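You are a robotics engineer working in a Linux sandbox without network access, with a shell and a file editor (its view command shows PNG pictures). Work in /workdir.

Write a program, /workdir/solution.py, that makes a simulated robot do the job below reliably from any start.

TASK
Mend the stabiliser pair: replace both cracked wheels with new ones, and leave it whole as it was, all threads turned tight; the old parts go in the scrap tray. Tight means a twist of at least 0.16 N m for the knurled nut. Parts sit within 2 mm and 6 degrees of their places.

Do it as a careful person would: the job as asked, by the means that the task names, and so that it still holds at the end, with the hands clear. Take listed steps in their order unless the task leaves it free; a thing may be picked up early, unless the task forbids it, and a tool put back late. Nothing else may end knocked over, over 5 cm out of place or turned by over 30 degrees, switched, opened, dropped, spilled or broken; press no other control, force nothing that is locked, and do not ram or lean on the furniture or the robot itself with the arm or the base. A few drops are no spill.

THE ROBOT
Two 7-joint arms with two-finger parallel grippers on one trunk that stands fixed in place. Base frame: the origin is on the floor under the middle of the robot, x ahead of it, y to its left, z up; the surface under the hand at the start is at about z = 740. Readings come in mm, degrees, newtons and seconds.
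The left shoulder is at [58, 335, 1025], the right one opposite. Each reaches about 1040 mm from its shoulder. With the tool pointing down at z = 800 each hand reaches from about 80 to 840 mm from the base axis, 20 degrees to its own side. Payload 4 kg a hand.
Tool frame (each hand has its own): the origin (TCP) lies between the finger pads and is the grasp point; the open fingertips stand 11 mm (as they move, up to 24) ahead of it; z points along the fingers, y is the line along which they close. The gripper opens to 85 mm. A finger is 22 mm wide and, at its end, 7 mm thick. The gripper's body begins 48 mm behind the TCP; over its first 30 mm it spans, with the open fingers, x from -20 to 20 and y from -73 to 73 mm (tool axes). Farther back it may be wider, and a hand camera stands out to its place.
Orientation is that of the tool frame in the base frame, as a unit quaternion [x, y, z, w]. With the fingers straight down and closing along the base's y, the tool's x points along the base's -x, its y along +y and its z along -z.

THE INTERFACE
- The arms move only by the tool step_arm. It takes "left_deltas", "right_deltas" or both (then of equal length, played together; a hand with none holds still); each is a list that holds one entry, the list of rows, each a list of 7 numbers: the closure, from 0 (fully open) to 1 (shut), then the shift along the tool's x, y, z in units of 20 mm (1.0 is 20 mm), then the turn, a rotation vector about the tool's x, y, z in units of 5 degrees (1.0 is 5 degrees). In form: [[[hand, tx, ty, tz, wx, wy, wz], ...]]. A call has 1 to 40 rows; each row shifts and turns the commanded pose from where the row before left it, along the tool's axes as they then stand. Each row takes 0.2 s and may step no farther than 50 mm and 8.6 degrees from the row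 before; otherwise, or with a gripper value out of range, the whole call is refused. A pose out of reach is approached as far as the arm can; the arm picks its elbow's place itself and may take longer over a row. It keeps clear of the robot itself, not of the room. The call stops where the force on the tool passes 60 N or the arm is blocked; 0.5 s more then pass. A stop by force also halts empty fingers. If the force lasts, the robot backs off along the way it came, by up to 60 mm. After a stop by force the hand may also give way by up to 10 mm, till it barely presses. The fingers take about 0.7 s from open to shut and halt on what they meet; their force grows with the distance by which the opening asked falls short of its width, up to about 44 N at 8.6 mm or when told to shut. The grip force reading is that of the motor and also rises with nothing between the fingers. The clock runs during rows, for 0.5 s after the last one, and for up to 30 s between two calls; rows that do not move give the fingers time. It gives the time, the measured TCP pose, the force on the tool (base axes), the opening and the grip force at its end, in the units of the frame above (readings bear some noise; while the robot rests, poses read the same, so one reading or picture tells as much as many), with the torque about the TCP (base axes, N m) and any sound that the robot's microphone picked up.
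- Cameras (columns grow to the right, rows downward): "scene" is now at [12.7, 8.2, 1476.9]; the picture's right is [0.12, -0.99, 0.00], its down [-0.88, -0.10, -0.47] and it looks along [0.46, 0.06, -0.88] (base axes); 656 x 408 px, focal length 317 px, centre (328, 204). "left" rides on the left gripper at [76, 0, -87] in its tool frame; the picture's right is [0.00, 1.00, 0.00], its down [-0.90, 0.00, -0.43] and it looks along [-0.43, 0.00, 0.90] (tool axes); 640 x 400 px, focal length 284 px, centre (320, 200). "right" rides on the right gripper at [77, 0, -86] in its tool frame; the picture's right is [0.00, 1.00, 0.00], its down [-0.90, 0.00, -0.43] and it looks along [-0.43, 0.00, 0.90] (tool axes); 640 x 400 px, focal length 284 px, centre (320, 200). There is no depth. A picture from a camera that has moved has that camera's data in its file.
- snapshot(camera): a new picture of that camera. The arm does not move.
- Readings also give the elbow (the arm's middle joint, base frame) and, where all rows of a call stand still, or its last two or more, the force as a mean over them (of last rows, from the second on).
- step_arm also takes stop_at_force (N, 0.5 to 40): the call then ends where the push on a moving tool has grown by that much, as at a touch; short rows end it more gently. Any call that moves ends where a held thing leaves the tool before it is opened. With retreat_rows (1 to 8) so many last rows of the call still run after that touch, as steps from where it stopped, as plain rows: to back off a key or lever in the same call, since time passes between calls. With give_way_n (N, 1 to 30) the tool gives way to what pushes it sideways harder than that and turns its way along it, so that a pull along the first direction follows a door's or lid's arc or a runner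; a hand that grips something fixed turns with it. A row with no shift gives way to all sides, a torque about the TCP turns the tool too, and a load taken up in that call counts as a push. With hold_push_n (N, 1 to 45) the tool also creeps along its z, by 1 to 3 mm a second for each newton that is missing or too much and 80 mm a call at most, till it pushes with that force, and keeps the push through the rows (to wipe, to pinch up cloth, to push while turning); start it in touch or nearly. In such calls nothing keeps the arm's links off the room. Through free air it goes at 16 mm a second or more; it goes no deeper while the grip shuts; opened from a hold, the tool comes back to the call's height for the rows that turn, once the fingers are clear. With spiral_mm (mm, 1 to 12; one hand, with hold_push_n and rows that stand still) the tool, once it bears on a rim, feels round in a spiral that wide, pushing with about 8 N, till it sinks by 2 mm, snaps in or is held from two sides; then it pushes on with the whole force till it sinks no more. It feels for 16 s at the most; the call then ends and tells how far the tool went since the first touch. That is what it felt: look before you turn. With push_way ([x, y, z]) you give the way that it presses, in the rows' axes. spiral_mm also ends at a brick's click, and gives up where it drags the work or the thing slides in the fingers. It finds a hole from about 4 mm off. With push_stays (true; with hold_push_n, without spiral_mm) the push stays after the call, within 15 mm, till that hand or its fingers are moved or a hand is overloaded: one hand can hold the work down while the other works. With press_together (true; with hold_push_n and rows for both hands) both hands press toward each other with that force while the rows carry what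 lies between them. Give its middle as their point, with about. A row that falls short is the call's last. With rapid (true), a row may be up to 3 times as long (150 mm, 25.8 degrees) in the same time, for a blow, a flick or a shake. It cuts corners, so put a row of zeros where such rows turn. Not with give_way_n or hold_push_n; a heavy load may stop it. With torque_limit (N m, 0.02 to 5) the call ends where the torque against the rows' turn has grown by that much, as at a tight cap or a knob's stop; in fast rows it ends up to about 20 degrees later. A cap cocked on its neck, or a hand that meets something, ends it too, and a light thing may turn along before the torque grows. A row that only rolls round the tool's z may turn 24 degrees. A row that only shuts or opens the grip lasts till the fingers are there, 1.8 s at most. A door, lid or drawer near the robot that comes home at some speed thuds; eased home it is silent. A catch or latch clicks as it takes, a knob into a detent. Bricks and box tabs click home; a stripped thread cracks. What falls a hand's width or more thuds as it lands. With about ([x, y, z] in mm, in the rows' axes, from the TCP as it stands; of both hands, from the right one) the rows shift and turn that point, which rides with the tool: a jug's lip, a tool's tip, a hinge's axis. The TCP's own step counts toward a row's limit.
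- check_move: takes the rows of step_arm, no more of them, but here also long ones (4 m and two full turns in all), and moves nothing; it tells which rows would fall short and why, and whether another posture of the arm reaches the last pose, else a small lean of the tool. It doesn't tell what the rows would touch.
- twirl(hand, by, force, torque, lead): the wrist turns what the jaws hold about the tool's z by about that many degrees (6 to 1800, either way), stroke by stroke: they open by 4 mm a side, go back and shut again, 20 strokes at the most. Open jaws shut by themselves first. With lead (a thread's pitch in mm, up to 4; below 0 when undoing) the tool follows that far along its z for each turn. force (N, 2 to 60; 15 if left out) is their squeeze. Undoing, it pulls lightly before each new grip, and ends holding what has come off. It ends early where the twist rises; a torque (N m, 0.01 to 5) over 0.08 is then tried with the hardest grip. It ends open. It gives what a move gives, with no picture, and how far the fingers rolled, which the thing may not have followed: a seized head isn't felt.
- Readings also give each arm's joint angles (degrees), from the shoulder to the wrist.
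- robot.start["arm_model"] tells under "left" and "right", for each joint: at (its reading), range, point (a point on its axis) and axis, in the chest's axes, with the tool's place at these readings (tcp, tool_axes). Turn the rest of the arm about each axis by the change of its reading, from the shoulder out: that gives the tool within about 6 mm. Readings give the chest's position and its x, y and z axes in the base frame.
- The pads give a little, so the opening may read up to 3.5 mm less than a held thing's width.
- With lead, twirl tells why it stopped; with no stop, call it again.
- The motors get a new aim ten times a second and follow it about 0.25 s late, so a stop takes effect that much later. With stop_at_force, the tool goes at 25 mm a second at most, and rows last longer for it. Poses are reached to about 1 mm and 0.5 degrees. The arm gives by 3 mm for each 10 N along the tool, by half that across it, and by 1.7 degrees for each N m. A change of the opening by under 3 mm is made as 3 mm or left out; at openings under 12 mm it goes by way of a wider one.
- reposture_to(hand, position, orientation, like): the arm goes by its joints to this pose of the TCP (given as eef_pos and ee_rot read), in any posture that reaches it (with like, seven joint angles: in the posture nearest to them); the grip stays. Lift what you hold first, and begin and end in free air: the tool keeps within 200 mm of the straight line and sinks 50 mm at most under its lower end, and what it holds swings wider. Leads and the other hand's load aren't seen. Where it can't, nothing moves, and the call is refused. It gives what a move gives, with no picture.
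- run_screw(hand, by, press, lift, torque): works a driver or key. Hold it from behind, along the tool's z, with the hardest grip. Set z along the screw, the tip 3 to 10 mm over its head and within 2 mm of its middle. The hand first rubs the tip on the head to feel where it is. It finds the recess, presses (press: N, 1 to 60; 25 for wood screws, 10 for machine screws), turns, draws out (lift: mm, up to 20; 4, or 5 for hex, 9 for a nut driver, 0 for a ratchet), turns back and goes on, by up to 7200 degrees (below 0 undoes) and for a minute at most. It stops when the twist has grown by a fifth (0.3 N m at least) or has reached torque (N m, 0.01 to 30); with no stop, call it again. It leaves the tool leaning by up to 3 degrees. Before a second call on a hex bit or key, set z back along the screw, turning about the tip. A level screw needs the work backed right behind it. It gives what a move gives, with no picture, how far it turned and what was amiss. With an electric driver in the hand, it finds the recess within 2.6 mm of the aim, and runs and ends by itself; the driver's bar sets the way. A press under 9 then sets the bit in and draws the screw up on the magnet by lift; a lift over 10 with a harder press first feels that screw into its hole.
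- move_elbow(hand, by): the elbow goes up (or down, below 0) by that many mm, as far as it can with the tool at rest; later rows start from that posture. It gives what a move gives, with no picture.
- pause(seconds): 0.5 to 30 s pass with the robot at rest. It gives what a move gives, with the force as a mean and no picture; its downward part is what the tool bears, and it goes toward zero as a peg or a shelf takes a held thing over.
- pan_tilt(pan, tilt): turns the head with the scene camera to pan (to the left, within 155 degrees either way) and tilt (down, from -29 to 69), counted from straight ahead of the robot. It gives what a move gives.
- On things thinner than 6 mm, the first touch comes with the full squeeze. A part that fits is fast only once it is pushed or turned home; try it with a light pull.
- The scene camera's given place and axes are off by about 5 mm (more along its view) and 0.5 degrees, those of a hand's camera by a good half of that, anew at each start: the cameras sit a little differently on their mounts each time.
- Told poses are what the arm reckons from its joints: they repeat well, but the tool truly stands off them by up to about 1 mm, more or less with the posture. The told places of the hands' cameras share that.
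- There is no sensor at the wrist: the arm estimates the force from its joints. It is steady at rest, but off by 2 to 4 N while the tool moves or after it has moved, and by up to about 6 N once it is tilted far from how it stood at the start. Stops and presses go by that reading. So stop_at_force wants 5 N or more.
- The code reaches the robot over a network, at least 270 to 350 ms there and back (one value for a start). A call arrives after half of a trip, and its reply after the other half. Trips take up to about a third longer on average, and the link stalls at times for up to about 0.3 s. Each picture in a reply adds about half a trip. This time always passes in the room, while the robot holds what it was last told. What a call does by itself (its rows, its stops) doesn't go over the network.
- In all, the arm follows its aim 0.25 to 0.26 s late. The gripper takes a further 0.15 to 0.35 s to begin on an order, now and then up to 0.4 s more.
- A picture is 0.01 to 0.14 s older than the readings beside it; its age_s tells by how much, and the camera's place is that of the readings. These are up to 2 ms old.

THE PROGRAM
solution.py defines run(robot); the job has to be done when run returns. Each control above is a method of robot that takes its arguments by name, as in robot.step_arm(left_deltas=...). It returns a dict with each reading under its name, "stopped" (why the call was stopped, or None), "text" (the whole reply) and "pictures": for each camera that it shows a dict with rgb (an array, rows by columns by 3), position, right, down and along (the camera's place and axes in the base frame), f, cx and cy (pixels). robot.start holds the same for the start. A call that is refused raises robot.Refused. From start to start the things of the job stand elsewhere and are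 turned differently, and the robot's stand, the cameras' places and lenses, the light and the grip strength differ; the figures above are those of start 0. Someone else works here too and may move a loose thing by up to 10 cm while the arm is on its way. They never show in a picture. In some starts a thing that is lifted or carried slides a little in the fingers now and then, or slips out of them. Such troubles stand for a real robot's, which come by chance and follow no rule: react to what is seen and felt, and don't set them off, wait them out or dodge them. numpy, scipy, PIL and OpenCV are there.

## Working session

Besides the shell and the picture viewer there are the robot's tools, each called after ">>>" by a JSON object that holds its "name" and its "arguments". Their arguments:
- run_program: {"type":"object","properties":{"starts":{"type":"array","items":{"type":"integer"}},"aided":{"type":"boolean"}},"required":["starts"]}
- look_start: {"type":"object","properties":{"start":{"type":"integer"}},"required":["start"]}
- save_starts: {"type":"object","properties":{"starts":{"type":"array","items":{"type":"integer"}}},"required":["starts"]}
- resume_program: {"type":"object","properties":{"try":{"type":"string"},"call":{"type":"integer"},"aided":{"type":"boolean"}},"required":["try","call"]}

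Start 0 reads:
time_s: 0.0
left_eef_pos: [385.1, 250.2, 1137.8]
left_ee_rot: [0.001, 1.0, 0.0, -0.001]
left_wrist_force: [0.0, 0.0, 0.0]
left_torque: [0.0, 0.0, 0.0]
left_grip_width: 85.1
left_gripper_force: 0.0
left_joint angles: [-18.6, 4.5, -35.1, 85.9, 2.5, 90.5, 163.7]
left_elbow: [86.0, 344.8, 1445.1]
right_eef_pos: [453.3, -72.5, 1077.9]
right_ee_rot: [0.001, 1.0, 0.001, 0.0]
right_wrist_force: [0.0, 0.0, 0.0]
right_torque: [0.0, 0.0, 0.0]
right_grip_width: 85.1
right_gripper_force: 0.1
right_joint angles: [21.4, 23.2, -18.5, 72.7, 7.1, 85.2, 140.9]
right_elbow: [213.9, -275.9, 1412.1]
chest position: [0.0, -0.0, 1024.8]
chest axes: [[1.0, -0.0004, 0.0], [0.0004, 1.0, 0.0], [0.0, 0.0, 1.0]]
head pan, tilt: [6.8, 62.2]
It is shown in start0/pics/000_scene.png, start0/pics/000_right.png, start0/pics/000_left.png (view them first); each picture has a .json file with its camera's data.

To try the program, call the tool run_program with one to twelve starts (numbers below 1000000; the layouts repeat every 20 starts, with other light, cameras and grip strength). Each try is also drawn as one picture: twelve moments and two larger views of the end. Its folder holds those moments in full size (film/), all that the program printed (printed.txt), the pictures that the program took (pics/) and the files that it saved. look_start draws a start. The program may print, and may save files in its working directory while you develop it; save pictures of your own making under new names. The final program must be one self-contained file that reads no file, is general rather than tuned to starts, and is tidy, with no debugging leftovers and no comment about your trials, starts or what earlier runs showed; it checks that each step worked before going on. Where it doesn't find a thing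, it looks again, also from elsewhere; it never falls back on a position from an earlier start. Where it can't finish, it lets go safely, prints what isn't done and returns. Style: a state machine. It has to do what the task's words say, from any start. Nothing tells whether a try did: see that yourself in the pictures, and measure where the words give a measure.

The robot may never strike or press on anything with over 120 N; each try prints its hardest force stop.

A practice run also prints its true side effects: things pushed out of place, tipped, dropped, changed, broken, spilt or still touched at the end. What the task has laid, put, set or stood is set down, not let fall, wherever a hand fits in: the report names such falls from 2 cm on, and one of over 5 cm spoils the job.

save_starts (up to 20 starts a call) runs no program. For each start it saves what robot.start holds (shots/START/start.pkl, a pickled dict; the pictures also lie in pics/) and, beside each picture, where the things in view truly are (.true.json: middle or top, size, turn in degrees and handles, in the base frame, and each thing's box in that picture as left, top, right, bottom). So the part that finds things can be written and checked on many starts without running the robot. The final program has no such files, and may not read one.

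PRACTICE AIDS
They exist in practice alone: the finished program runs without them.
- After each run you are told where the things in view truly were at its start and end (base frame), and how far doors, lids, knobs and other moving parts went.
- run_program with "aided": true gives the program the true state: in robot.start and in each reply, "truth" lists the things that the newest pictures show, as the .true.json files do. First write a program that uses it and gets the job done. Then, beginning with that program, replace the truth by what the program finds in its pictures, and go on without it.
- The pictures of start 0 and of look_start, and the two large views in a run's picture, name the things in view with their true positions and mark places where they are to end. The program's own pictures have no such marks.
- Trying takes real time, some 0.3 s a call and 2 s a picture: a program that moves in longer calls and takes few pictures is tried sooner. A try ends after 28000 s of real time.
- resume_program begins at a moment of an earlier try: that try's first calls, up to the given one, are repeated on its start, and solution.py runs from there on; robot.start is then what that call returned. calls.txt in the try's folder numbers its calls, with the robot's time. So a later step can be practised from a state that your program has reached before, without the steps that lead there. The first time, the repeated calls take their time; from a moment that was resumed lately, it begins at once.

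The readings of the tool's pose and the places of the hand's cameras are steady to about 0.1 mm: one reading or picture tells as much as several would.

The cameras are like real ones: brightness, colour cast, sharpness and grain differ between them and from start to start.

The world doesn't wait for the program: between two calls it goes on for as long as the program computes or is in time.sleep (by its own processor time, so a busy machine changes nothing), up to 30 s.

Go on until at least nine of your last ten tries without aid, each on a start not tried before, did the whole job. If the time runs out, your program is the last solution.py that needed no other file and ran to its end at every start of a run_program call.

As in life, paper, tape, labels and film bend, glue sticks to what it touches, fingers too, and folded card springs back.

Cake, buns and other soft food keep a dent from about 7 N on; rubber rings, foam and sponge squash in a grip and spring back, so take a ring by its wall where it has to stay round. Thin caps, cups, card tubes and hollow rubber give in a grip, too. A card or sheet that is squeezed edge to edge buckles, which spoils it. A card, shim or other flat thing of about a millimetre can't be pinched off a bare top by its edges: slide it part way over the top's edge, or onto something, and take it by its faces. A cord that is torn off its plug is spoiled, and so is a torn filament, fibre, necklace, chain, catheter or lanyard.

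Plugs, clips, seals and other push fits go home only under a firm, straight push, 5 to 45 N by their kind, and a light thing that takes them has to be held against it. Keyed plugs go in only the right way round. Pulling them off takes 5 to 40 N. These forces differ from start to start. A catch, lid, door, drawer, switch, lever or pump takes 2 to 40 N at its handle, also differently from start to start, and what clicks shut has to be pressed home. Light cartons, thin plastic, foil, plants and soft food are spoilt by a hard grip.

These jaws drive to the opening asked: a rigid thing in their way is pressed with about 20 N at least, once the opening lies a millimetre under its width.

```bash
cd /workdir && ls -laR . | head -50 && cat start0/pics/*.json; nproc; free -g; python3 -V
```

```text
.:
total 16
drwxr-xr-x  4 agent agent 4096 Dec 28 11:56 .
drwxr-xr-x 22 root  root  4096 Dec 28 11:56 ..
drwxr-xr-x  2 agent agent 4096 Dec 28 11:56 pics
drwxr-xr-x  3 agent agent 4096 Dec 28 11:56 start0

./pics:
total 8
drwxr-xr-x 2 agent agent 4096 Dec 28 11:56 .
drwxr-xr-x 4 agent agent 4096 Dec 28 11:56 ..

./start0:
total 12
drwxr-xr-x 3 agent agent 4096 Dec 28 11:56 .
drwxr-xr-x 4 agent agent 4096 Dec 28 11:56 ..
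drwxr-xr-x 2 agent agent 4096 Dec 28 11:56 pics

./start0/pics:
total 1192
drwxr-xr-x 2 agent agent   4096 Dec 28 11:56 .
drwxr-xr-x 3 agent agent   4096 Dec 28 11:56 ..
-rw-r--r-- 1 agent agent    195 Jan  1  1970 000_left.json
-rw-r--r-- 1 agent agent 405774 Jan  1  1970 000_left.png
-rw-r--r-- 1 agent agent    191 Jan  1  1970 000_right.json
-rw-r--r-- 1 agent agent 413065 Jan  1  1970 000_right.png
-rw-r--r-- 1 agent agent    192 Jan  1  1970 000_scene.json
-rw-r--r-- 1 agent agent 374100 Jan  1  1970 000_scene.png
{"position": [309.1, 251.0, 1224.6], "right": [0.0019, 1.0, -0.0018], "down": [0.9033, -0.0009, 0.4289], "along": [0.4289, -0.0025, -0.9033], "f": 283.5, "cx": 320.0, "cy": 200.0, "age_s": 0.051}{"position": [376.0, -71.8, 1163.9], "right": [0.0017, 1.0, 0.0008], "down": [0.9032, -0.0019, 0.4293], "along": [0.4293, -0.0, -0.9032], "f": 283.5, "cx": 320.0, "cy": 200.0, "age_s": 0.051}{"position": [12.7, 8.2, 1476.9], "right": [0.1182, -0.993, 0.0], "down": [-0.8787, -0.1046, -0.4658], "along": [0.4625, 0.0551, -0.8849], "f": 316.7, "cx": 328.0, "cy": 204.0, "age_s": 0.025}2
               total        used        free      shared  buff/cache   available
Mem:               3           0           3           0           0           3
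Swap:              0           0           0
Python 3.13.15
```

View /workdir/start0/pics/000_scene.png

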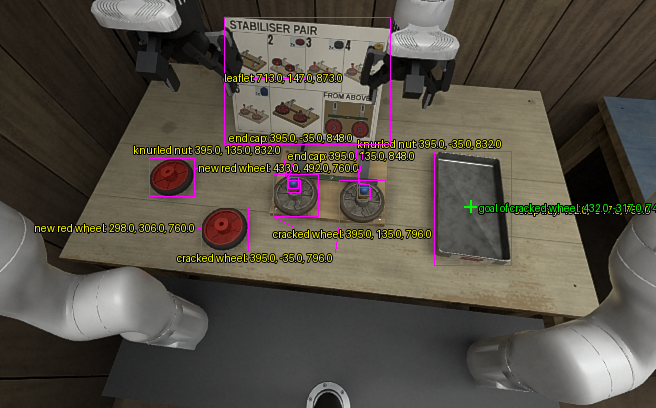

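View /workdir/start0/pics/000_right.png

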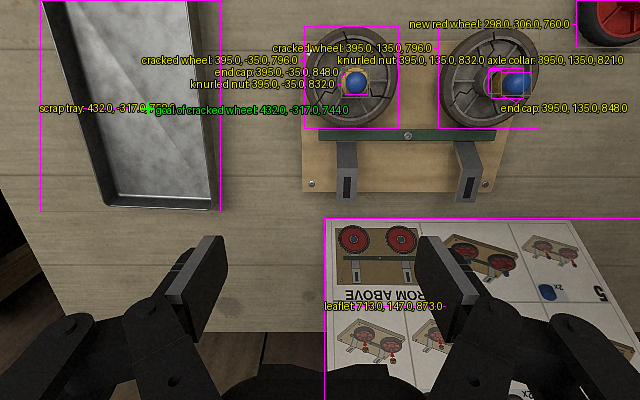

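View /workdir/start0/pics/000_left.png

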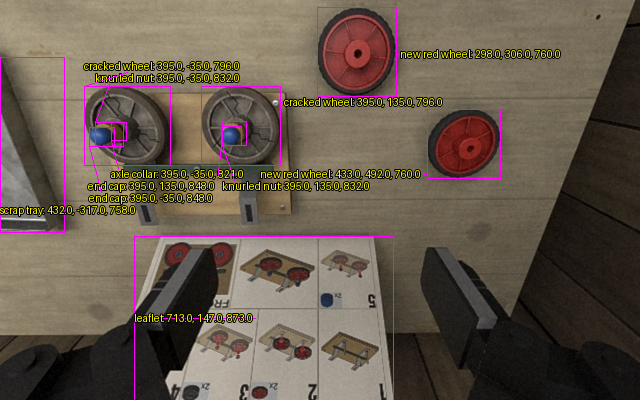

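>>> {"name": "save_starts", "arguments": {"starts": [0,1,2,3,4,5,6,7,8,9,10,11,12,13,14,15,16,17,18,19]}}

```text
shots/0: start.pkl, pics/000_scene.true.json, pics/000_right.true.json, pics/000_left.true.json
shots/1: start.pkl, pics/000_scene.true.json, pics/000_right.true.json, pics/000_left.true.json
shots/2: start.pkl, pics/000_scene.true.json, pics/000_right.true.json, pics/000_left.true.json
shots/3: start.pkl, pics/000_scene.true.json, pics/000_right.true.json, pics/000_left.true.json
shots/4: start.pkl, pics/000_scene.true.json, pics/000_right.true.json, pics/000_left.true.json
shots/5: start.pkl, pics/000_scene.true.json, pics/000_right.true.json, pics/000_left.true.json
shots/6: start.pkl, pics/000_scene.true.json, pics/000_right.true.json, pics/000_left.true.json
shots/7: start.pkl, pics/000_scene.true.json, pics/000_right.true.json, pics/000_left.true.json
shots/8: start.pkl, pics/000_scene.true.json, pics/000_right.true.json, pics/000_left.true.json
shots/9: start.pkl, pics/000_scene.true.json, pics/000_right.true.json, pics/000_left.true.json
shots/10: start.pkl, pics/000_scene.true.json, pics/000_right.true.json, pics/000_left.true.json
shots/11: start.pkl, pics/000_scene.true.json, pics/000_right.true.json, pics/000_left.true.json
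shots/12: start.pkl, pics/000_scene.true.json, pics/000_right.true.json, pics/000_left.true.json
shots/13: start.pkl, pics/000_scene.true.json, pics/000_right.true.json, pics/000_left.true.json
shots/14: start.pkl, pics/000_scene.true.json, pics/000_right.true.json, pics/000_left.true.json
shots/15: start.pkl, pics/000_scene.true.json, pics/000_right.true.json, pics/000_left.true.json
shots/16: start.pkl, pics/000_scene.true.json, pics/000_right.true.json, pics/000_left.true.json
shots/17: start.pkl, pics/000_scene.true.json, pics/000_right.true.json, pics/000_left.true.json
shots/18: start.pkl, pics/000_scene.true.json, pics/000_right.true.json, pics/000_left.true.json
shots/19: start.pkl, pics/000_scene.true.json, pics/000_right.true.json, pics/000_left.true.json
```

```bash
cd /workdir && ls -R shots/0; cat shots/0/pics/000_scene.true.json; echo; python3 -c "
import pickle
s=pickle.load(open('shots/0/start.pkl','rb'))
for k,v in s.items():
    if k=='pictures':
        for c,p in v.items(): print(c,{a:(b if a!='rgb' else b.shape) for a,b in p.items()})
    else: print(k,repr(v))
"
```

```text
shots/0:
pics
start.pkl

shots/0/pics:
000_left.json
000_left.png
000_left.true.json
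000_right.json
000_right.png
000_right.true.json
000_scene.json
000_scene.png
000_scene.true.json
{"time_s": 0.0, "things": [{"name": "new red wheel", "centre": [298.0, 306.0, 760.0], "size": [115.0, 115.0, 40.0], "yaw": -97.0, "tilt": 0, "foot_top_z": [740.0, 780.0], "box": [201, 207, 248, 251]}, {"name": "axle collar", "centre": [395.0, 135.0, 821.0], "size": [26.0, 26.0, 10.0], "yaw": -90.0, "tilt": 0, "foot_top_z": [816.0, 826.0]}, {"name": "new red wheel", "centre": [433.0, 492.0, 760.0], "size": [115.0, 115.0, 40.0], "yaw": -118.0, "tilt": 0, "foot_top_z": [740.0, 780.0], "box": [149, 158, 194, 196]}, {"name": "axle collar", "centre": [395.0, -35.0, 821.0], "size": [26.0, 26.0, 10.0], "yaw": -90.0, "tilt": 0, "foot_top_z": [816.0, 826.0]}, {"name": "knurled nut", "centre": [395.0, 135.0, 832.0], "size": [30.0, 30.0, 12.0], "yaw": -90.0, "tilt": 0, "foot_top_z": [826.0, 838.0], "box": [287, 180, 300, 192]}, {"name": "end cap", "centre": [395.0, 135.0, 848.0], "size": [22.0, 22.0, 19.0], "yaw": -90.0, "tilt": 0, "foot_top_z": [839.0, 858.0], "box": [288, 177, 298, 188]}, {"name": "knurled nut", "centre": [395.0, -35.0, 832.0], "size": [30.0, 30.0, 12.0], "yaw": -90.0, "tilt": 0, "foot_top_z": [826.0, 838.0], "box": [357, 187, 370, 199]}, {"name": "end cap", "centre": [395.0, -35.0, 848.0], "size": [22.0, 22.0, 19.0], "yaw": -90.0, "tilt": 0, "foot_top_z": [839.0, 858.0], "box": [359, 184, 369, 195]}, {"name": "cracked wheel", "centre": [395.0, 135.0, 796.0], "size": [115.0, 115.0, 40.0], "yaw": -90.0, "tilt": 0, "foot_top_z": [776.0, 816.0], "box": [273, 174, 318, 216]}, {"name": "cracked wheel", "centre": [395.0, -35.0, 796.0], "size": [115.0, 115.0, 40.0], "yaw": -90.0, "tilt": 0, "foot_top_z": [776.0, 816.0], "box": [339, 180, 385, 223]}, {"name": "scrap tray", "top":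 [432.0, -317.0, 744.0], "size": [164.0, 294.0], "yaw": -93.0}, {"name": "scrap tray", "centre": [432.0, -317.0, 758.0], "size": [170.0, 300.0, 36.0], "yaw": -93.0, "tilt": 0, "foot_top_z": [740.0, 776.0], "box": [434, 151, 511, 265]}, {"name": "leaflet", "centre": [713.0, 147.0, 873.0], "size": [420.0, 193.0, 265.0], "yaw": -90.0, "tilt": 0, "foot_top_z": [740.0, 1005.0], "box": [224, 17, 390, 144]}]}
stopped None
text 'time_s: 0.0\nleft_eef_pos: [385.1, 250.2, 1137.8]\nleft_ee_rot: [0.001, 1.0, 0.0, -0.001]\nleft_wrist_force: [0.0, 0.0, 0.0]\nleft_torque: [0.0, 0.0, 0.0]\nleft_grip_width: 85.1\nleft_gripper_force: 0.0\nleft_joint angles: [-18.6, 4.5, -35.1, 85.9, 2.5, 90.5, 163.7]\nleft_elbow: [86.0, 344.8, 1445.1]\nright_eef_pos: [453.3, -72.5, 1077.9]\nright_ee_rot: [0.001, 1.0, 0.001, 0.0]\nright_wrist_force: [0.0, 0.0, 0.0]\nright_torque: [0.0, 0.0, 0.0]\nright_grip_width: 85.1\nright_gripper_force: 0.1\nright_joint angles: [21.4, 23.2, -18.5, 72.7, 7.1, 85.2, 140.9]\nright_elbow: [213.9, -275.9, 1412.1]\nchest position: [0.0, -0.0, 1024.8]\nchest axes: [[1.0, -0.0004, 0.0], [0.0004, 1.0, 0.0], [0.0, 0.0, 1.0]]\nhead pan, tilt: [6.8, 62.2]'
time_s 0.0
left_eef_pos [385.1, 250.2, 1137.8]
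left_ee_rot [0.001, 1.0, 0.0, -0.001]
left_wrist_force [0.0, 0.0, 0.0]
left_torque [0.0, 0.0, 0.0]
left_grip_width 85.1
left_gripper_force 0.0
left_joint angles [-18.6, 4.5, -35.1, 85.9, 2.5, 90.5, 163.7]
left_elbow [86.0, 344.8, 1445.1]
right_eef_pos [453.3, -72.5, 1077.9]
right_ee_rot [0.001, 1.0, 0.001, 0.0]
right_wrist_force [0.0, 0.0, 0.0]
right_torque [0.0, 0.0, 0.0]
right_grip_width 85.1
right_gripper_force 0.1
right_joint angles [21.4, 23.2, -18.5, 72.7, 7.1, 85.2, 140.9]
right_elbow [213.9, -275.9, 1412.1]
chest position [0.0, -0.0, 1024.8]
chest axes [[1.0, -0.0004, 0.0], [0.0004, 1.0, 0.0], [0.0, 0.0, 1.0]]
head pan, tilt [6.8, 62.2]
scene {'position': array([  12.7,    8.2, 1476.9]), 'right': array([ 0.1182, -0.993 ,  0.    ]), 'down': array([-0.8787, -0.1046, -0.4658]), 'along': array([ 0.4625,  0.0551, -0.8849]), 'f': 316.7, 'cx': 328.0, 'cy': 204.0, 'age_s': 0.025, 'rgb': (408, 656, 3)}
right {'position': array([ 376. ,  -71.8, 1163.9]), 'right': array([1.7e-03, 1.0e+00, 8.0e-04]), 'down': array([ 0.9032, -0.0019,  0.4293]), 'along': array([ 0.4293, -0.    , -0.9032]), 'f': 283.5, 'cx': 320.0, 'cy': 200.0, 'age_s': 0.051, 'rgb': (400, 640, 3)}
left {'position': array([ 309.1,  251. , 1224.6]), 'right': array([ 0.0019,  1.    , -0.0018]), 'down': array([ 9.033e-01, -9.000e-04,  4.289e-01]), 'along': array([ 0.4289, -0.0025, -0.9033]), 'f': 283.5, 'cx': 320.0, 'cy': 200.0, 'age_s': 0.051, 'rgb': (400, 640, 3)}
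arm_model {'left': {'at': [-18.65, 4.48, -35.08, 85.87, 2.51, 90.51, 163.73], 'range': [[-175.0, 175.0], [-126.0, 126.0], [-175.0, 175.0], [2.0, 145.0], [-175.0, 175.0], [-117.0, 117.0], [-175.0, 175.0]], 'point': [[60.0, 330.0, -128.4], [58.3, 335.1, 0.0], [71.8, 346.4, 209.7], [85.6, 345.5, 419.8], [283.8, 280.8, 421.7], [385.4, 250.9, 422.5], [385.2, 250.6, 255.1]], 'axis': [[0.0, 0.0, -1.0], [-0.3197, 0.9475, 0.0], [0.074, 0.025, 0.9969], [0.2812, 0.9586, -0.0449], [0.9596, -0.2811, 0.0079], [0.2811, 0.9597, -0.0011], [-0.0012, -0.0008, -1.0]], 'slides': [False, False, False, False, False, False, False], 'tcp': [385.0, 250.5, 113.0], 'tool_axes': [[-1.0, 0.0011, 0.0012], [0.0011, 1.0, -0.0008], [-0.0012, -0.0008, -1.0]]}, 'right': {'at': [21.39, 23.18, -18.47, 72.65, 7.07, 85.25, 140.91], 'range': [[-175.0, 175.0], [-126.0, 126.0], [-175.0, 175.0], [2.0, 145.0], [-175.0, 175.0], [-117.0, 117.0], [-175.0, 175.0]], 'point': [[60.0, -330.0, -128.4], [62.0, -335.0, 0.0], [141.4, -310.7, 193.4], [214.6, -275.6, 387.6], [372.0, -139.8, 371.2], [453.8, -73.1, 362.5], [453.6, -72.6, 195.1]], 'axis': [[0.0, 0.0, 1.0], [-0.3647, 0.9311, 0.0], [-0.3666, -0.1436, -0.9193], [-0.6171, 0.777, 0.1247], [-0.774, -0.6279, 0.0823], [-0.6299, 0.7767, 0.0021], [0.0009, -0.002, 1.0]], 'slides': [False, False, False, False, False, False, False], 'tcp': [453.5, -72.4, 53.0], 'tool_axes': [[-1.0, 0.0009, 0.0009], [0.0009, 1.0, 0.002], [-0.0009, 0.002, -1.0]]}}
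```

```bash
cd /workdir && mkdir -p w && cat > w/lay.py <<'E'
import json,pickle,glob
for i in range(20):
    s=pickle.load(open(f'shots/{i}/start.pkl','rb'))
    th={}
    for c in('scene','left','right'):
        for t in json.load(open(f'shots/{i}/pics/000_{c}.true.json'))['things']:
            k=(t['name'],tuple(t.get('centre',t.get('top'))))
            th[k]=t
    print('---',i,s['left_eef_pos'],s['right_eef_pos'],s['chest position'],s['head pan, tilt'])
    for k,t in sorted(th.items()):
        print('   ',k[0],k[1],t['size'],t['yaw'],t.get('tilt'))
E
python3 w/lay.py
python3 -c "
from PIL import Image
for k in range(2):
    im=Image.new('RGB',(656*3,408*4))
    for i in range(10):
        im.paste(Image.open(f'shots/{k*10+i}/pics/000_scene.png'),(656*(i%3),408*(i//3)))
    im.save(f'w/sc{k}.png')
"
```

```text
--- 0 [385.1, 250.2, 1137.8] [453.3, -72.5, 1077.9] [0.0, -0.0, 1024.8] [6.8, 62.2]
    axle collar (395.0, -35.0, 821.0) [26.0, 26.0, 10.0] -90.0 0
    axle collar (395.0, 135.0, 821.0) [26.0, 26.0, 10.0] -90.0 0
    cracked wheel (395.0, -35.0, 796.0) [115.0, 115.0, 40.0] -90.0 0
    cracked wheel (395.0, 135.0, 796.0) [115.0, 115.0, 40.0] -90.0 0
    end cap (395.0, -35.0, 848.0) [22.0, 22.0, 19.0] -90.0 0
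    end cap (395.0, 135.0, 848.0) [22.0, 22.0, 19.0] -90.0 0
    knurled nut (395.0, -35.0, 832.0) [30.0, 30.0, 12.0] -90.0 0
    knurled nut (395.0, 135.0, 832.0) [30.0, 30.0, 12.0] -90.0 0
    leaflet (713.0, 147.0, 873.0) [420.0, 193.0, 265.0] -90.0 0
    new red wheel (298.0, 306.0, 760.0) [115.0, 115.0, 40.0] -97.0 0
    new red wheel (433.0, 492.0, 760.0) [115.0, 115.0, 40.0] -118.0 0
    scrap tray (432.0, -317.0, 744.0) [164.0, 294.0] -93.0 None
    scrap tray (432.0, -317.0, 758.0) [170.0, 300.0, 36.0] -93.0 0
--- 1 [452.5, 81.2, 1075.8] [459.7, -290.5, 1109.0] [-0.1, 0.0, 1024.9] [-15.2, 62.2]
    axle collar (395.0, -185.0, 821.0) [26.0, 26.0, 10.0] -90.0 0
    axle collar (395.0, -15.0, 821.0) [26.0, 26.0, 10.0] -90.0 0
    cracked wheel (395.0, -185.0, 796.0) [115.0, 115.0, 40.0] -90.0 0
    cracked wheel (395.0, -15.0, 796.0) [115.0, 115.0, 40.0] -90.0 0
    end cap (395.0, -185.0, 848.0) [22.0, 22.0, 19.0] -90.0 0
    end cap (395.0, -15.0, 848.0) [22.0, 22.0, 19.0] -90.0 0
    knurled nut (395.0, -185.0, 832.0) [30.0, 30.0, 12.0] -90.0 0
    knurled nut (395.0, -15.0, 832.0) [30.0, 30.0, 12.0] -90.0 0
    leaflet (712.0, -161.0, 873.0) [420.0, 193.0, 265.0] -90.0 0
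    new red wheel (325.0, 160.0, 760.0) [115.0, 115.0, 40.0] -1.0 0
    new red wheel (622.0, 157.0, 760.0) [115.0, 115.0, 40.0] -119.0 0
    scrap tray (409.0, -482.0, 744.0) [164.0, 294.0] -118.0 None
    scrap tray (409.0, -482.0, 758.0) [170.0, 300.0, 36.0] -118.0 0
--- 2 [410.6, 206.4, 1121.1] [505.8, -198.4, 1034.0] [-0.0, 0.1, 1024.7] [4.2, 56.2]
    axle collar (495.0, -85.0, 821.0) [26.0, 26.0, 10.0] -90.0 0
    axle collar (495.0, 85.0, 821.0) [26.0, 26.0, 10.0] -90.0 0
    cracked wheel (495.0, -85.0, 796.0) [115.0, 115.0, 40.0] -90.0 0
    cracked wheel (495.0, 85.0, 796.0) [115.0, 115.0, 40.0] -90.0 0
    end cap (495.0, -85.0, 848.0) [22.0, 22.0, 19.0] -90.0 0
    end cap (495.0, 85.0, 848.0) [22.0, 22.0, 19.0] -90.0 0
    knurled nut (495.0, -85.0, 832.0) [30.0, 30.0, 12.0] -90.0 0
    knurled nut (495.0, 85.0, 832.0) [30.0, 30.0, 12.0] -90.0 0
    leaflet (843.0, -1.0, 873.0) [420.0, 193.0, 265.0] -80.0 0
    new red wheel (371.0, 270.0, 760.0) [115.0, 115.0, 40.0] 176.0 0
    new red wheel (608.0, 271.0, 760.0) [115.0, 115.0, 40.0] 60.0 0
    scrap tray (515.0, -302.0, 744.0) [164.0, 294.0] -78.0 None
    scrap tray (515.0, -302.0, 758.0) [170.0, 300.0, 36.0] -78.0 0
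--- 3 [501.9, 207.8, 1035.6] [419.5, -189.0, 1137.7] [0.1, -0.1, 1024.8] [-3.3, 64.0]
    axle collar (445.0, 35.0, 821.0) [26.0, 26.0, 10.0] -90.0 0
    cracked wheel (445.0, -135.0, 796.0) [115.0, 115.0, 40.0] -90.0 0
    cracked wheel (445.0, 35.0, 796.0) [115.0, 115.0, 40.0] -90.0 0
    end cap (445.0, -135.0, 848.0) [22.0, 22.0, 19.0] -90.0 0
    end cap (445.0, 35.0, 848.0) [22.0, 22.0, 19.0] -90.0 0
    knurled nut (445.0, -135.0, 832.0) [30.0, 30.0, 12.0] -90.0 0
    knurled nut (445.0, 35.0, 832.0) [30.0, 30.0, 12.0] -90.0 0
    new red wheel (362.0, 234.0, 760.0) [115.0, 115.0, 40.0] 162.0 0
    new red wheel (593.0, 264.0, 760.0) [115.0, 115.0, 40.0] 62.0 0
    scrap tray (521.0, -360.0, 744.0) [164.0, 294.0] -107.0 None
    scrap tray (521.0, -360.0, 758.0) [170.0, 300.0, 36.0] -107.0 0
--- 4 [452.5, 80.5, 1094.1] [468.9, -275.3, 1068.8] [0.0, -0.0, 1025.0] [-19.8, 62.0]
    axle collar (395.0, -185.0, 821.0) [26.0, 26.0, 10.0] -90.0 0
    axle collar (395.0, -15.0, 821.0) [26.0, 26.0, 10.0] -90.0 0
    cracked wheel (395.0, -185.0, 796.0) [115.0, 115.0, 40.0] -90.0 0
    cracked wheel (395.0, -15.0, 796.0) [115.0, 115.0, 40.0] -90.0 0
    end cap (395.0, -185.0, 848.0) [22.0, 22.0, 19.0] -90.0 0
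    end cap (395.0, -15.0, 848.0) [22.0, 22.0, 19.0] -90.0 0
    knurled nut (395.0, -185.0, 832.0) [30.0, 30.0, 12.0] -90.0 0
    knurled nut (395.0, -15.0, 832.0) [30.0, 30.0, 12.0] -90.0 0
    leaflet (742.0, -60.0, 873.0) [420.0, 193.0, 265.0] -91.0 0
    new red wheel (294.0, 215.0, 760.0) [115.0, 115.0, 40.0] -111.0 0
    new red wheel (513.0, 178.0, 760.0) [115.0, 115.0, 40.0] 160.0 0
    scrap tray (481.0, -461.0, 744.0) [164.0, 294.0] -62.0 None
    scrap tray (481.0, -461.0, 758.0) [170.0, 300.0, 36.0] -62.0 0
--- 5 [426.9, 336.2, 1129.0] [373.8, -43.2, 1082.6] [-0.1, 0.2, 1025.0] [3.2, 59.9]
    axle collar (395.0, -35.0, 821.0) [26.0, 26.0, 10.0] -90.0 0
    axle collar (395.0, 135.0, 821.0) [26.0, 26.0, 10.0] -90.0 0
    cracked wheel (395.0, -35.0, 796.0) [115.0, 115.0, 40.0] -90.0 0
    cracked wheel (395.0, 135.0, 796.0) [115.0, 115.0, 40.0] -90.0 0
    end cap (395.0, -35.0, 848.0) [22.0, 22.0, 19.0] -90.0 0
    end cap (395.0, 135.0, 848.0) [22.0, 22.0, 19.0] -90.0 0
    knurled nut (395.0, -35.0, 832.0) [30.0, 30.0, 12.0] -90.0 0
    knurled nut (395.0, 135.0, 832.0) [30.0, 30.0, 12.0] -90.0 0
    new red wheel (338.0, 433.0, 760.0) [115.0, 115.0, 40.0] -124.0 0
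    new red wheel (566.0, 384.0, 760.0) [115.0, 115.0, 40.0] -22.0 0
    scrap tray (511.0, -324.0, 744.0) [164.0, 294.0] -77.0 None
--- 6 [466.8, 277.6, 1089.7] [440.3, -131.6, 1055.0] [-0.1, 0.2, 1024.8] [5.3, 61.8]
    axle collar (395.0, -35.0, 821.0) [26.0, 26.0, 10.0] -90.0 0
    axle collar (395.0, 135.0, 821.0) [26.0, 26.0, 10.0] -90.0 0
    cracked wheel (395.0, -35.0, 796.0) [115.0, 115.0, 40.0] -90.0 0
    cracked wheel (395.0, 135.0, 796.0) [115.0, 115.0, 40.0] -90.0 0
    end cap (395.0, -35.0, 848.0) [22.0, 22.0, 19.0] -90.0 0
    end cap (395.0, 135.0, 848.0) [22.0, 22.0, 19.0] -90.0 0
    knurled nut (395.0, -35.0, 832.0) [30.0, 30.0, 12.0] -90.0 0
    knurled nut (395.0, 135.0, 832.0) [30.0, 30.0, 12.0] -90.0 0
    leaflet (770.0, 28.0, 873.0) [420.0, 193.0, 265.0] -93.0 0
    new red wheel (284.0, 321.0, 760.0) [115.0, 115.0, 40.0] 142.0 0
    new red wheel (462.0, 353.0, 760.0) [115.0, 115.0, 40.0] -63.0 0
    scrap tray (479.0, -274.0, 744.0) [164.0, 294.0] -80.0 None
    scrap tray (479.0, -274.0, 758.0) [170.0, 300.0, 36.0] -80.0 0
--- 7 [451.3, 302.5, 1113.3] [444.3, -117.4, 1049.6] [-0.0, 0.1, 1024.8] [-0.5, 58.3]
    axle collar (445.0, -85.0, 821.0) [26.0, 26.0, 10.0] -90.0 0
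    axle collar (445.0, 85.0, 821.0) [26.0, 26.0, 10.0] -90.0 0
    cracked wheel (445.0, -85.0, 796.0) [115.0, 115.0, 40.0] -90.0 0
    cracked wheel (445.0, 85.0, 796.0) [115.0, 115.0, 40.0] -90.0 0
    end cap (445.0, -85.0, 848.0) [22.0, 22.0, 19.0] -90.0 0
    end cap (445.0, 85.0, 848.0) [22.0, 22.0, 19.0] -90.0 0
    knurled nut (445.0, -85.0, 832.0) [30.0, 30.0, 12.0] -90.0 0
    knurled nut (445.0, 85.0, 832.0) [30.0, 30.0, 12.0] -90.0 0
    leaflet (776.0, 2.0, 873.0) [420.0, 193.0, 265.0] -106.0 0
    new red wheel (345.0, 356.0, 760.0) [115.0, 115.0, 40.0] 124.0 0
    new red wheel (564.0, 382.0, 760.0) [115.0, 115.0, 40.0] -75.0 0
    scrap tray (418.0, -379.0, 744.0) [164.0, 294.0] -90.0 None
    scrap tray (418.0, -379.0, 758.0) [170.0, 300.0, 36.0] -90.0 0
--- 8 [462.5, 285.7, 1094.1] [436.3, -145.1, 1057.4] [-0.0, -0.1, 1024.7] [-1.8, 60.2]
    axle collar (445.0, -85.0, 821.0) [26.0, 26.0, 10.0] -90.0 0
    axle collar (445.0, 85.0, 821.0) [26.0, 26.0, 10.0] -90.0 0
    cracked wheel (445.0, -85.0, 796.0) [115.0, 115.0, 40.0] -90.0 0
    cracked wheel (445.0, 85.0, 796.0) [115.0, 115.0, 40.0] -90.0 0
    end cap (445.0, -85.0, 848.0) [22.0, 22.0, 19.0] -90.0 0
    end cap (445.0, 85.0, 848.0) [22.0, 22.0, 19.0] -90.0 0
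    knurled nut (445.0, -85.0, 832.0) [30.0, 30.0, 12.0] -90.0 0
    knurled nut (445.0, 85.0, 832.0) [30.0, 30.0, 12.0] -90.0 0
    leaflet (791.0, -5.0, 873.0) [420.0, 193.0, 265.0] -81.0 0
    new red wheel (357.0, 337.0, 760.0) [115.0, 115.0, 40.0] -128.0 0
    new red wheel (550.0, 288.0, 760.0) [115.0, 115.0, 40.0] -169.0 0
    scrap tray (429.0, -381.0, 744.0) [164.0, 294.0] -84.0 None
    scrap tray (429.0, -381.0, 758.0) [170.0, 300.0, 36.0] -84.0 0
--- 9 [495.8, 222.4, 1045.2] [428.7, -166.2, 1118.5] [-0.1, -0.1, 1024.7] [5.4, 53.2]
    axle collar (595.0, -85.0, 821.0) [26.0, 26.0, 10.0] -90.0 0
    axle collar (595.0, 85.0, 821.0) [26.0, 26.0, 10.0] -90.0 0
    cracked wheel (595.0, -85.0, 796.0) [115.0, 115.0, 40.0] -90.0 0
    cracked wheel (595.0, 85.0, 796.0) [115.0, 115.0, 40.0] -90.0 0
    end cap (595.0, -85.0, 848.0) [22.0, 22.0, 19.0] -90.0 0
    end cap (595.0, 85.0, 848.0) [22.0, 22.0, 19.0] -90.0 0
    knurled nut (595.0, -85.0, 832.0) [30.0, 30.0, 12.0] -90.0 0
    knurled nut (595.0, 85.0, 832.0) [30.0, 30.0, 12.0] -90.0 0
    new red wheel (502.0, 398.0, 760.0) [115.0, 115.0, 40.0] 91.0 0
    new red wheel (701.0, 314.0, 760.0) [115.0, 115.0, 40.0] 113.0 0
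    scrap tray (582.0, -329.0, 744.0) [164.0, 294.0] -75.0 None
    scrap tray (582.0, -329.0, 758.0) [170.0, 300.0, 36.0] -75.0 0
--- 10 [392.9, 238.9, 1128.3] [442.6, -125.7, 1053.1] [-0.0, -0.0, 1024.7] [3.4, 57.5]
    axle collar (445.0, -85.0, 821.0) [26.0, 26.0, 10.0] -90.0 0
    axle collar (445.0, 85.0, 821.0) [26.0, 26.0, 10.0] -90.0 0
    cracked wheel (445.0, -85.0, 796.0) [115.0, 115.0, 40.0] -90.0 0
    cracked wheel (445.0, 85.0, 796.0) [115.0, 115.0, 40.0] -90.0 0
    end cap (445.0, -85.0, 848.0) [22.0, 22.0, 19.0] -90.0 0
    end cap (445.0, 85.0, 848.0) [22.0, 22.0, 19.0] -90.0 0
    knurled nut (445.0, -85.0, 832.0) [30.0, 30.0, 12.0] -90.0 0
    knurled nut (445.0, 85.0, 832.0) [30.0, 30.0, 12.0] -90.0 0
    new red wheel (374.0, 376.0, 760.0) [115.0, 115.0, 40.0] 44.0 0
    new red wheel (563.0, 301.0, 760.0) [115.0, 115.0, 40.0] -7.0 0
    scrap tray (577.0, -328.0, 744.0) [164.0, 294.0] -90.0 None
    scrap tray (577.0, -328.0, 758.0) [170.0, 300.0, 36.0] -90.0 0
--- 11 [427.9, 167.2, 1060.9] [398.7, -229.6, 1125.7] [-0.0, 0.0, 1024.8] [-5.3, 58.1]
    axle collar (395.0, -135.0, 821.0) [26.0, 26.0, 10.0] -90.0 0
    axle collar (395.0, 35.0, 821.0) [26.0, 26.0, 10.0] -90.0 0
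    cracked wheel (395.0, -135.0, 796.0) [115.0, 115.0, 40.0] -90.0 0
    cracked wheel (395.0, 35.0, 796.0) [115.0, 115.0, 40.0] -90.0 0
    end cap (395.0, -135.0, 848.0) [22.0, 22.0, 19.0] -90.0 0
    end cap (395.0, 35.0, 848.0) [22.0, 22.0, 19.0] -90.0 0
    knurled nut (395.0, -135.0, 832.0) [30.0, 30.0, 12.0] -90.0 0
    knurled nut (395.0, 35.0, 832.0) [30.0, 30.0, 12.0] -90.0 0
    leaflet (698.0, -132.0, 873.0) [420.0, 193.0, 265.0] -91.0 0
    new red wheel (340.0, 282.0, 760.0) [115.0, 115.0, 40.0] 149.0 0
    new red wheel (687.0, 209.0, 760.0) [115.0, 115.0, 40.0] 8.0 0
    scrap tray (383.0, -343.0, 744.0) [164.0, 294.0] -80.0 None
    scrap tray (383.0, -343.0, 758.0) [170.0, 300.0, 36.0] -80.0 0
--- 12 [514.7, 174.8, 1034.0] [422.0, -183.1, 1116.5] [0.1, 0.1, 1024.6] [-2.5, 60.8]
    axle collar (445.0, -135.0, 821.0) [26.0, 26.0, 10.0] -90.0 0
    axle collar (445.0, 35.0, 821.0) [26.0, 26.0, 10.0] -90.0 0
    cracked wheel (445.0, -135.0, 796.0) [115.0, 115.0, 40.0] -90.0 0
    cracked wheel (445.0, 35.0, 796.0) [115.0, 115.0, 40.0] -90.0 0
    end cap (445.0, -135.0, 848.0) [22.0, 22.0, 19.0] -90.0 0
    end cap (445.0, 35.0, 848.0) [22.0, 22.0, 19.0] -90.0 0
    knurled nut (445.0, -135.0, 832.0) [30.0, 30.0, 12.0] -90.0 0
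    knurled nut (445.0, 35.0, 832.0) [30.0, 30.0, 12.0] -90.0 0
    leaflet (808.0, -36.0, 873.0) [420.0, 193.0, 265.0] -90.0 0
    new red wheel (333.0, 203.0, 760.0) [115.0, 115.0, 40.0] 55.0 0
    new red wheel (623.0, 345.0, 760.0) [115.0, 115.0, 40.0] 9.0 0
    scrap tray (432.0, -358.0, 744.0) [164.0, 294.0] -104.0 None
    scrap tray (432.0, -358.0, 758.0) [170.0, 300.0, 36.0] -104.0 0
--- 13 [433.7, 152.0, 1111.8] [425.0, -176.3, 1103.6] [-0.2, 0.0, 1024.8] [-15.2, 64.9]
    axle collar (445.0, -135.0, 821.0) [26.0, 26.0, 10.0] -90.0 0
    axle collar (445.0, 35.0, 821.0) [26.0, 26.0, 10.0] -90.0 0
    cracked wheel (445.0, -135.0, 796.0) [115.0, 115.0, 40.0] -90.0 0
    cracked wheel (445.0, 35.0, 796.0) [115.0, 115.0, 40.0] -90.0 0
    end cap (445.0, -135.0, 848.0) [22.0, 22.0, 19.0] -90.0 0
    end cap (445.0, 35.0, 848.0) [22.0, 22.0, 19.0] -90.0 0
    knurled nut (445.0, -135.0, 832.0) [30.0, 30.0, 12.0] -90.0 0
    knurled nut (445.0, 35.0, 832.0) [30.0, 30.0, 12.0] -90.0 0
    leaflet (764.0, 82.0, 873.0) [420.0, 193.0, 265.0] -90.0 0
    new red wheel (307.0, 222.0, 760.0) [115.0, 115.0, 40.0] 89.0 0
    new red wheel (502.0, 197.0, 760.0) [115.0, 115.0, 40.0] -40.0 0
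    scrap tray (479.0, -347.0, 744.0) [164.0, 294.0] -91.0 None
    scrap tray (479.0, -347.0, 758.0) [170.0, 300.0, 36.0] -91.0 0
--- 14 [407.6, 412.3, 1139.4] [376.0, -7.9, 1069.9] [-0.0, 0.1, 1024.8] [-6.0, 68.8]
    axle collar (395.0, 15.0, 821.0) [26.0, 26.0, 10.0] -90.0 0
    axle collar (395.0, 185.0, 821.0) [26.0, 26.0, 10.0] -90.0 0
    cracked wheel (395.0, 15.0, 796.0) [115.0, 115.0, 40.0] -90.0 0
    cracked wheel (395.0, 185.0, 796.0) [115.0, 115.0, 40.0] -90.0 0
    end cap (395.0, 15.0, 848.0) [22.0, 22.0, 19.0] -90.0 0
    end cap (395.0, 185.0, 848.0) [22.0, 22.0, 19.0] -90.0 0
    knurled nut (395.0, 15.0, 832.0) [30.0, 30.0, 12.0] -90.0 0
    knurled nut (395.0, 185.0, 832.0) [30.0, 30.0, 12.0] -90.0 0
    new red wheel (303.0, 385.0, 760.0) [115.0, 115.0, 40.0] 142.0 0
    new red wheel (485.0, 429.0, 760.0) [115.0, 115.0, 40.0] -106.0 0
    scrap tray (447.0, -250.0, 744.0) [164.0, 294.0] -104.0 None
    scrap tray (447.0, -250.0, 758.0) [170.0, 300.0, 36.0] -104.0 0
--- 15 [412.8, 202.5, 1097.9] [431.2, -159.5, 1066.9] [0.0, -0.1, 1024.7] [-11.7, 63.9]
    axle collar (395.0, -135.0, 821.0) [26.0, 26.0, 10.0] -90.0 0
    axle collar (395.0, 35.0, 821.0) [26.0, 26.0, 10.0] -90.0 0
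    cracked wheel (395.0, -135.0, 796.0) [115.0, 115.0, 40.0] -90.0 0
    cracked wheel (395.0, 35.0, 796.0) [115.0, 115.0, 40.0] -90.0 0
    end cap (395.0, -135.0, 848.0) [22.0, 22.0, 19.0] -90.0 0
    end cap (395.0, 35.0, 848.0) [22.0, 22.0, 19.0] -90.0 0
    knurled nut (395.0, -135.0, 832.0) [30.0, 30.0, 12.0] -90.0 0
    knurled nut (395.0, 35.0, 832.0) [30.0, 30.0, 12.0] -90.0 0
    leaflet (747.0, 77.0, 873.0) [420.0, 193.0, 265.0] -85.0 0
    new red wheel (279.0, 217.0, 760.0) [115.0, 115.0, 40.0] 117.0 0
    new red wheel (477.0, 307.0, 760.0) [115.0, 115.0, 40.0] -49.0 0
    scrap tray (452.0, -357.0, 744.0) [164.0, 294.0] -103.0 None
    scrap tray (452.0, -357.0, 758.0) [170.0, 300.0, 36.0] -103.0 0
--- 16 [400.2, 226.7, 1112.1] [441.6, -129.6, 1060.3] [0.1, -0.1, 1024.5] [2.3, 58.0]
    axle collar (445.0, -85.0, 821.0) [26.0, 26.0, 10.0] -90.0 0
    axle collar (445.0, 85.0, 821.0) [26.0, 26.0, 10.0] -90.0 0
    cracked wheel (445.0, -85.0, 796.0) [115.0, 115.0, 40.0] -90.0 0
    cracked wheel (445.0, 85.0, 796.0) [115.0, 115.0, 40.0] -90.0 0
    end cap (445.0, -85.0, 848.0) [22.0, 22.0, 19.0] -90.0 0
    end cap (445.0, 85.0, 848.0) [22.0, 22.0, 19.0] -90.0 0
    knurled nut (445.0, -85.0, 832.0) [30.0, 30.0, 12.0] -90.0 0
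    knurled nut (445.0, 85.0, 832.0) [30.0, 30.0, 12.0] -90.0 0
    new red wheel (433.0, 309.0, 760.0) [115.0, 115.0, 40.0] -75.0 0
    new red wheel (614.0, 283.0, 760.0) [115.0, 115.0, 40.0] 175.0 0
    scrap tray (473.0, -351.0, 744.0) [164.0, 294.0] -94.0 None
    scrap tray (473.0, -351.0, 758.0) [170.0, 300.0, 36.0] -94.0 0
--- 17 [389.4, 244.7, 1121.4] [437.7, -140.9, 1086.9] [0.1, -0.1, 1024.9] [7.2, 57.7]
    axle collar (445.0, -35.0, 821.0) [26.0, 26.0, 10.0] -90.0 0
    axle collar (445.0, 135.0, 821.0) [26.0, 26.0, 10.0] -90.0 0
    cracked wheel (445.0, -35.0, 796.0) [115.0, 115.0, 40.0] -90.0 0
    cracked wheel (445.0, 135.0, 796.0) [115.0, 115.0, 40.0] -90.0 0
    end cap (445.0, -35.0, 848.0) [22.0, 22.0, 19.0] -90.0 0
    end cap (445.0, 135.0, 848.0) [22.0, 22.0, 19.0] -90.0 0
    knurled nut (445.0, -35.0, 832.0) [30.0, 30.0, 12.0] -90.0 0
    knurled nut (445.0, 135.0, 832.0) [30.0, 30.0, 12.0] -90.0 0
    new red wheel (516.0, 308.0, 760.0) [115.0, 115.0, 40.0] -127.0 0
    new red wheel (517.0, 497.0, 760.0) [115.0, 115.0, 40.0] -160.0 0
    scrap tray (483.0, -331.0, 744.0) [164.0, 294.0] -72.0 None
    scrap tray (483.0, -331.0, 758.0) [170.0, 300.0, 36.0] -72.0 0
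--- 18 [430.7, 160.6, 1092.0] [424.3, -176.4, 1112.0] [0.1, -0.1, 1024.8] [-10.5, 56.5]
    axle collar (395.0, -135.0, 821.0) [26.0, 26.0, 10.0] -90.0 0
    axle collar (395.0, 35.0, 821.0) [26.0, 26.0, 10.0] -90.0 0
    cracked wheel (395.0, -135.0, 796.0) [115.0, 115.0, 40.0] -90.0 0
    cracked wheel (395.0, 35.0, 796.0) [115.0, 115.0, 40.0] -90.0 0
    end cap (395.0, -135.0, 848.0) [22.0, 22.0, 19.0] -90.0 0
    end cap (395.0, 35.0, 848.0) [22.0, 22.0, 19.0] -90.0 0
    knurled nut (395.0, -135.0, 832.0) [30.0, 30.0, 12.0] -90.0 0
    knurled nut (395.0, 35.0, 832.0) [30.0, 30.0, 12.0] -90.0 0
    leaflet (767.0, 90.0, 873.0) [420.0, 193.0, 265.0] -88.0 0
    new red wheel (450.0, 331.0, 760.0) [115.0, 115.0, 40.0] -80.0 0
    new red wheel (547.0, 173.0, 760.0) [115.0, 115.0, 40.0] -160.0 0
    scrap tray (459.0, -374.0, 744.0) [164.0, 294.0] -63.0 None
    scrap tray (459.0, -374.0, 758.0) [170.0, 300.0, 36.0] -63.0 0
--- 19 [413.5, 352.9, 1085.8] [444.8, -115.9, 1072.9] [-0.0, -0.2, 1024.8] [4.3, 58.4]
    axle collar (445.0, -35.0, 821.0) [26.0, 26.0, 10.0] -90.0 0
    axle collar (445.0, 135.0, 821.0) [26.0, 26.0, 10.0] -90.0 0
    cracked wheel (445.0, -35.0, 796.0) [115.0, 115.0, 40.0] -90.0 0
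    cracked wheel (445.0, 135.0, 796.0) [115.0, 115.0, 40.0] -90.0 0
    end cap (445.0, -35.0, 848.0) [22.0, 22.0, 19.0] -90.0 0
    end cap (445.0, 135.0, 848.0) [22.0, 22.0, 19.0] -90.0 0
    knurled nut (445.0, -35.0, 832.0) [30.0, 30.0, 12.0] -90.0 0
    knurled nut (445.0, 135.0, 832.0) [30.0, 30.0, 12.0] -90.0 0
    new red wheel (377.0, 400.0, 760.0) [115.0, 115.0, 40.0] 25.0 0
    new red wheel (571.0, 476.0, 760.0) [115.0, 115.0, 40.0] -140.0 0
    scrap tray (469.0, -217.0, 744.0) [164.0, 294.0] -89.0 None
    scrap tray (469.0, -217.0, 758.0) [170.0, 300.0, 36.0] -89.0 0
```

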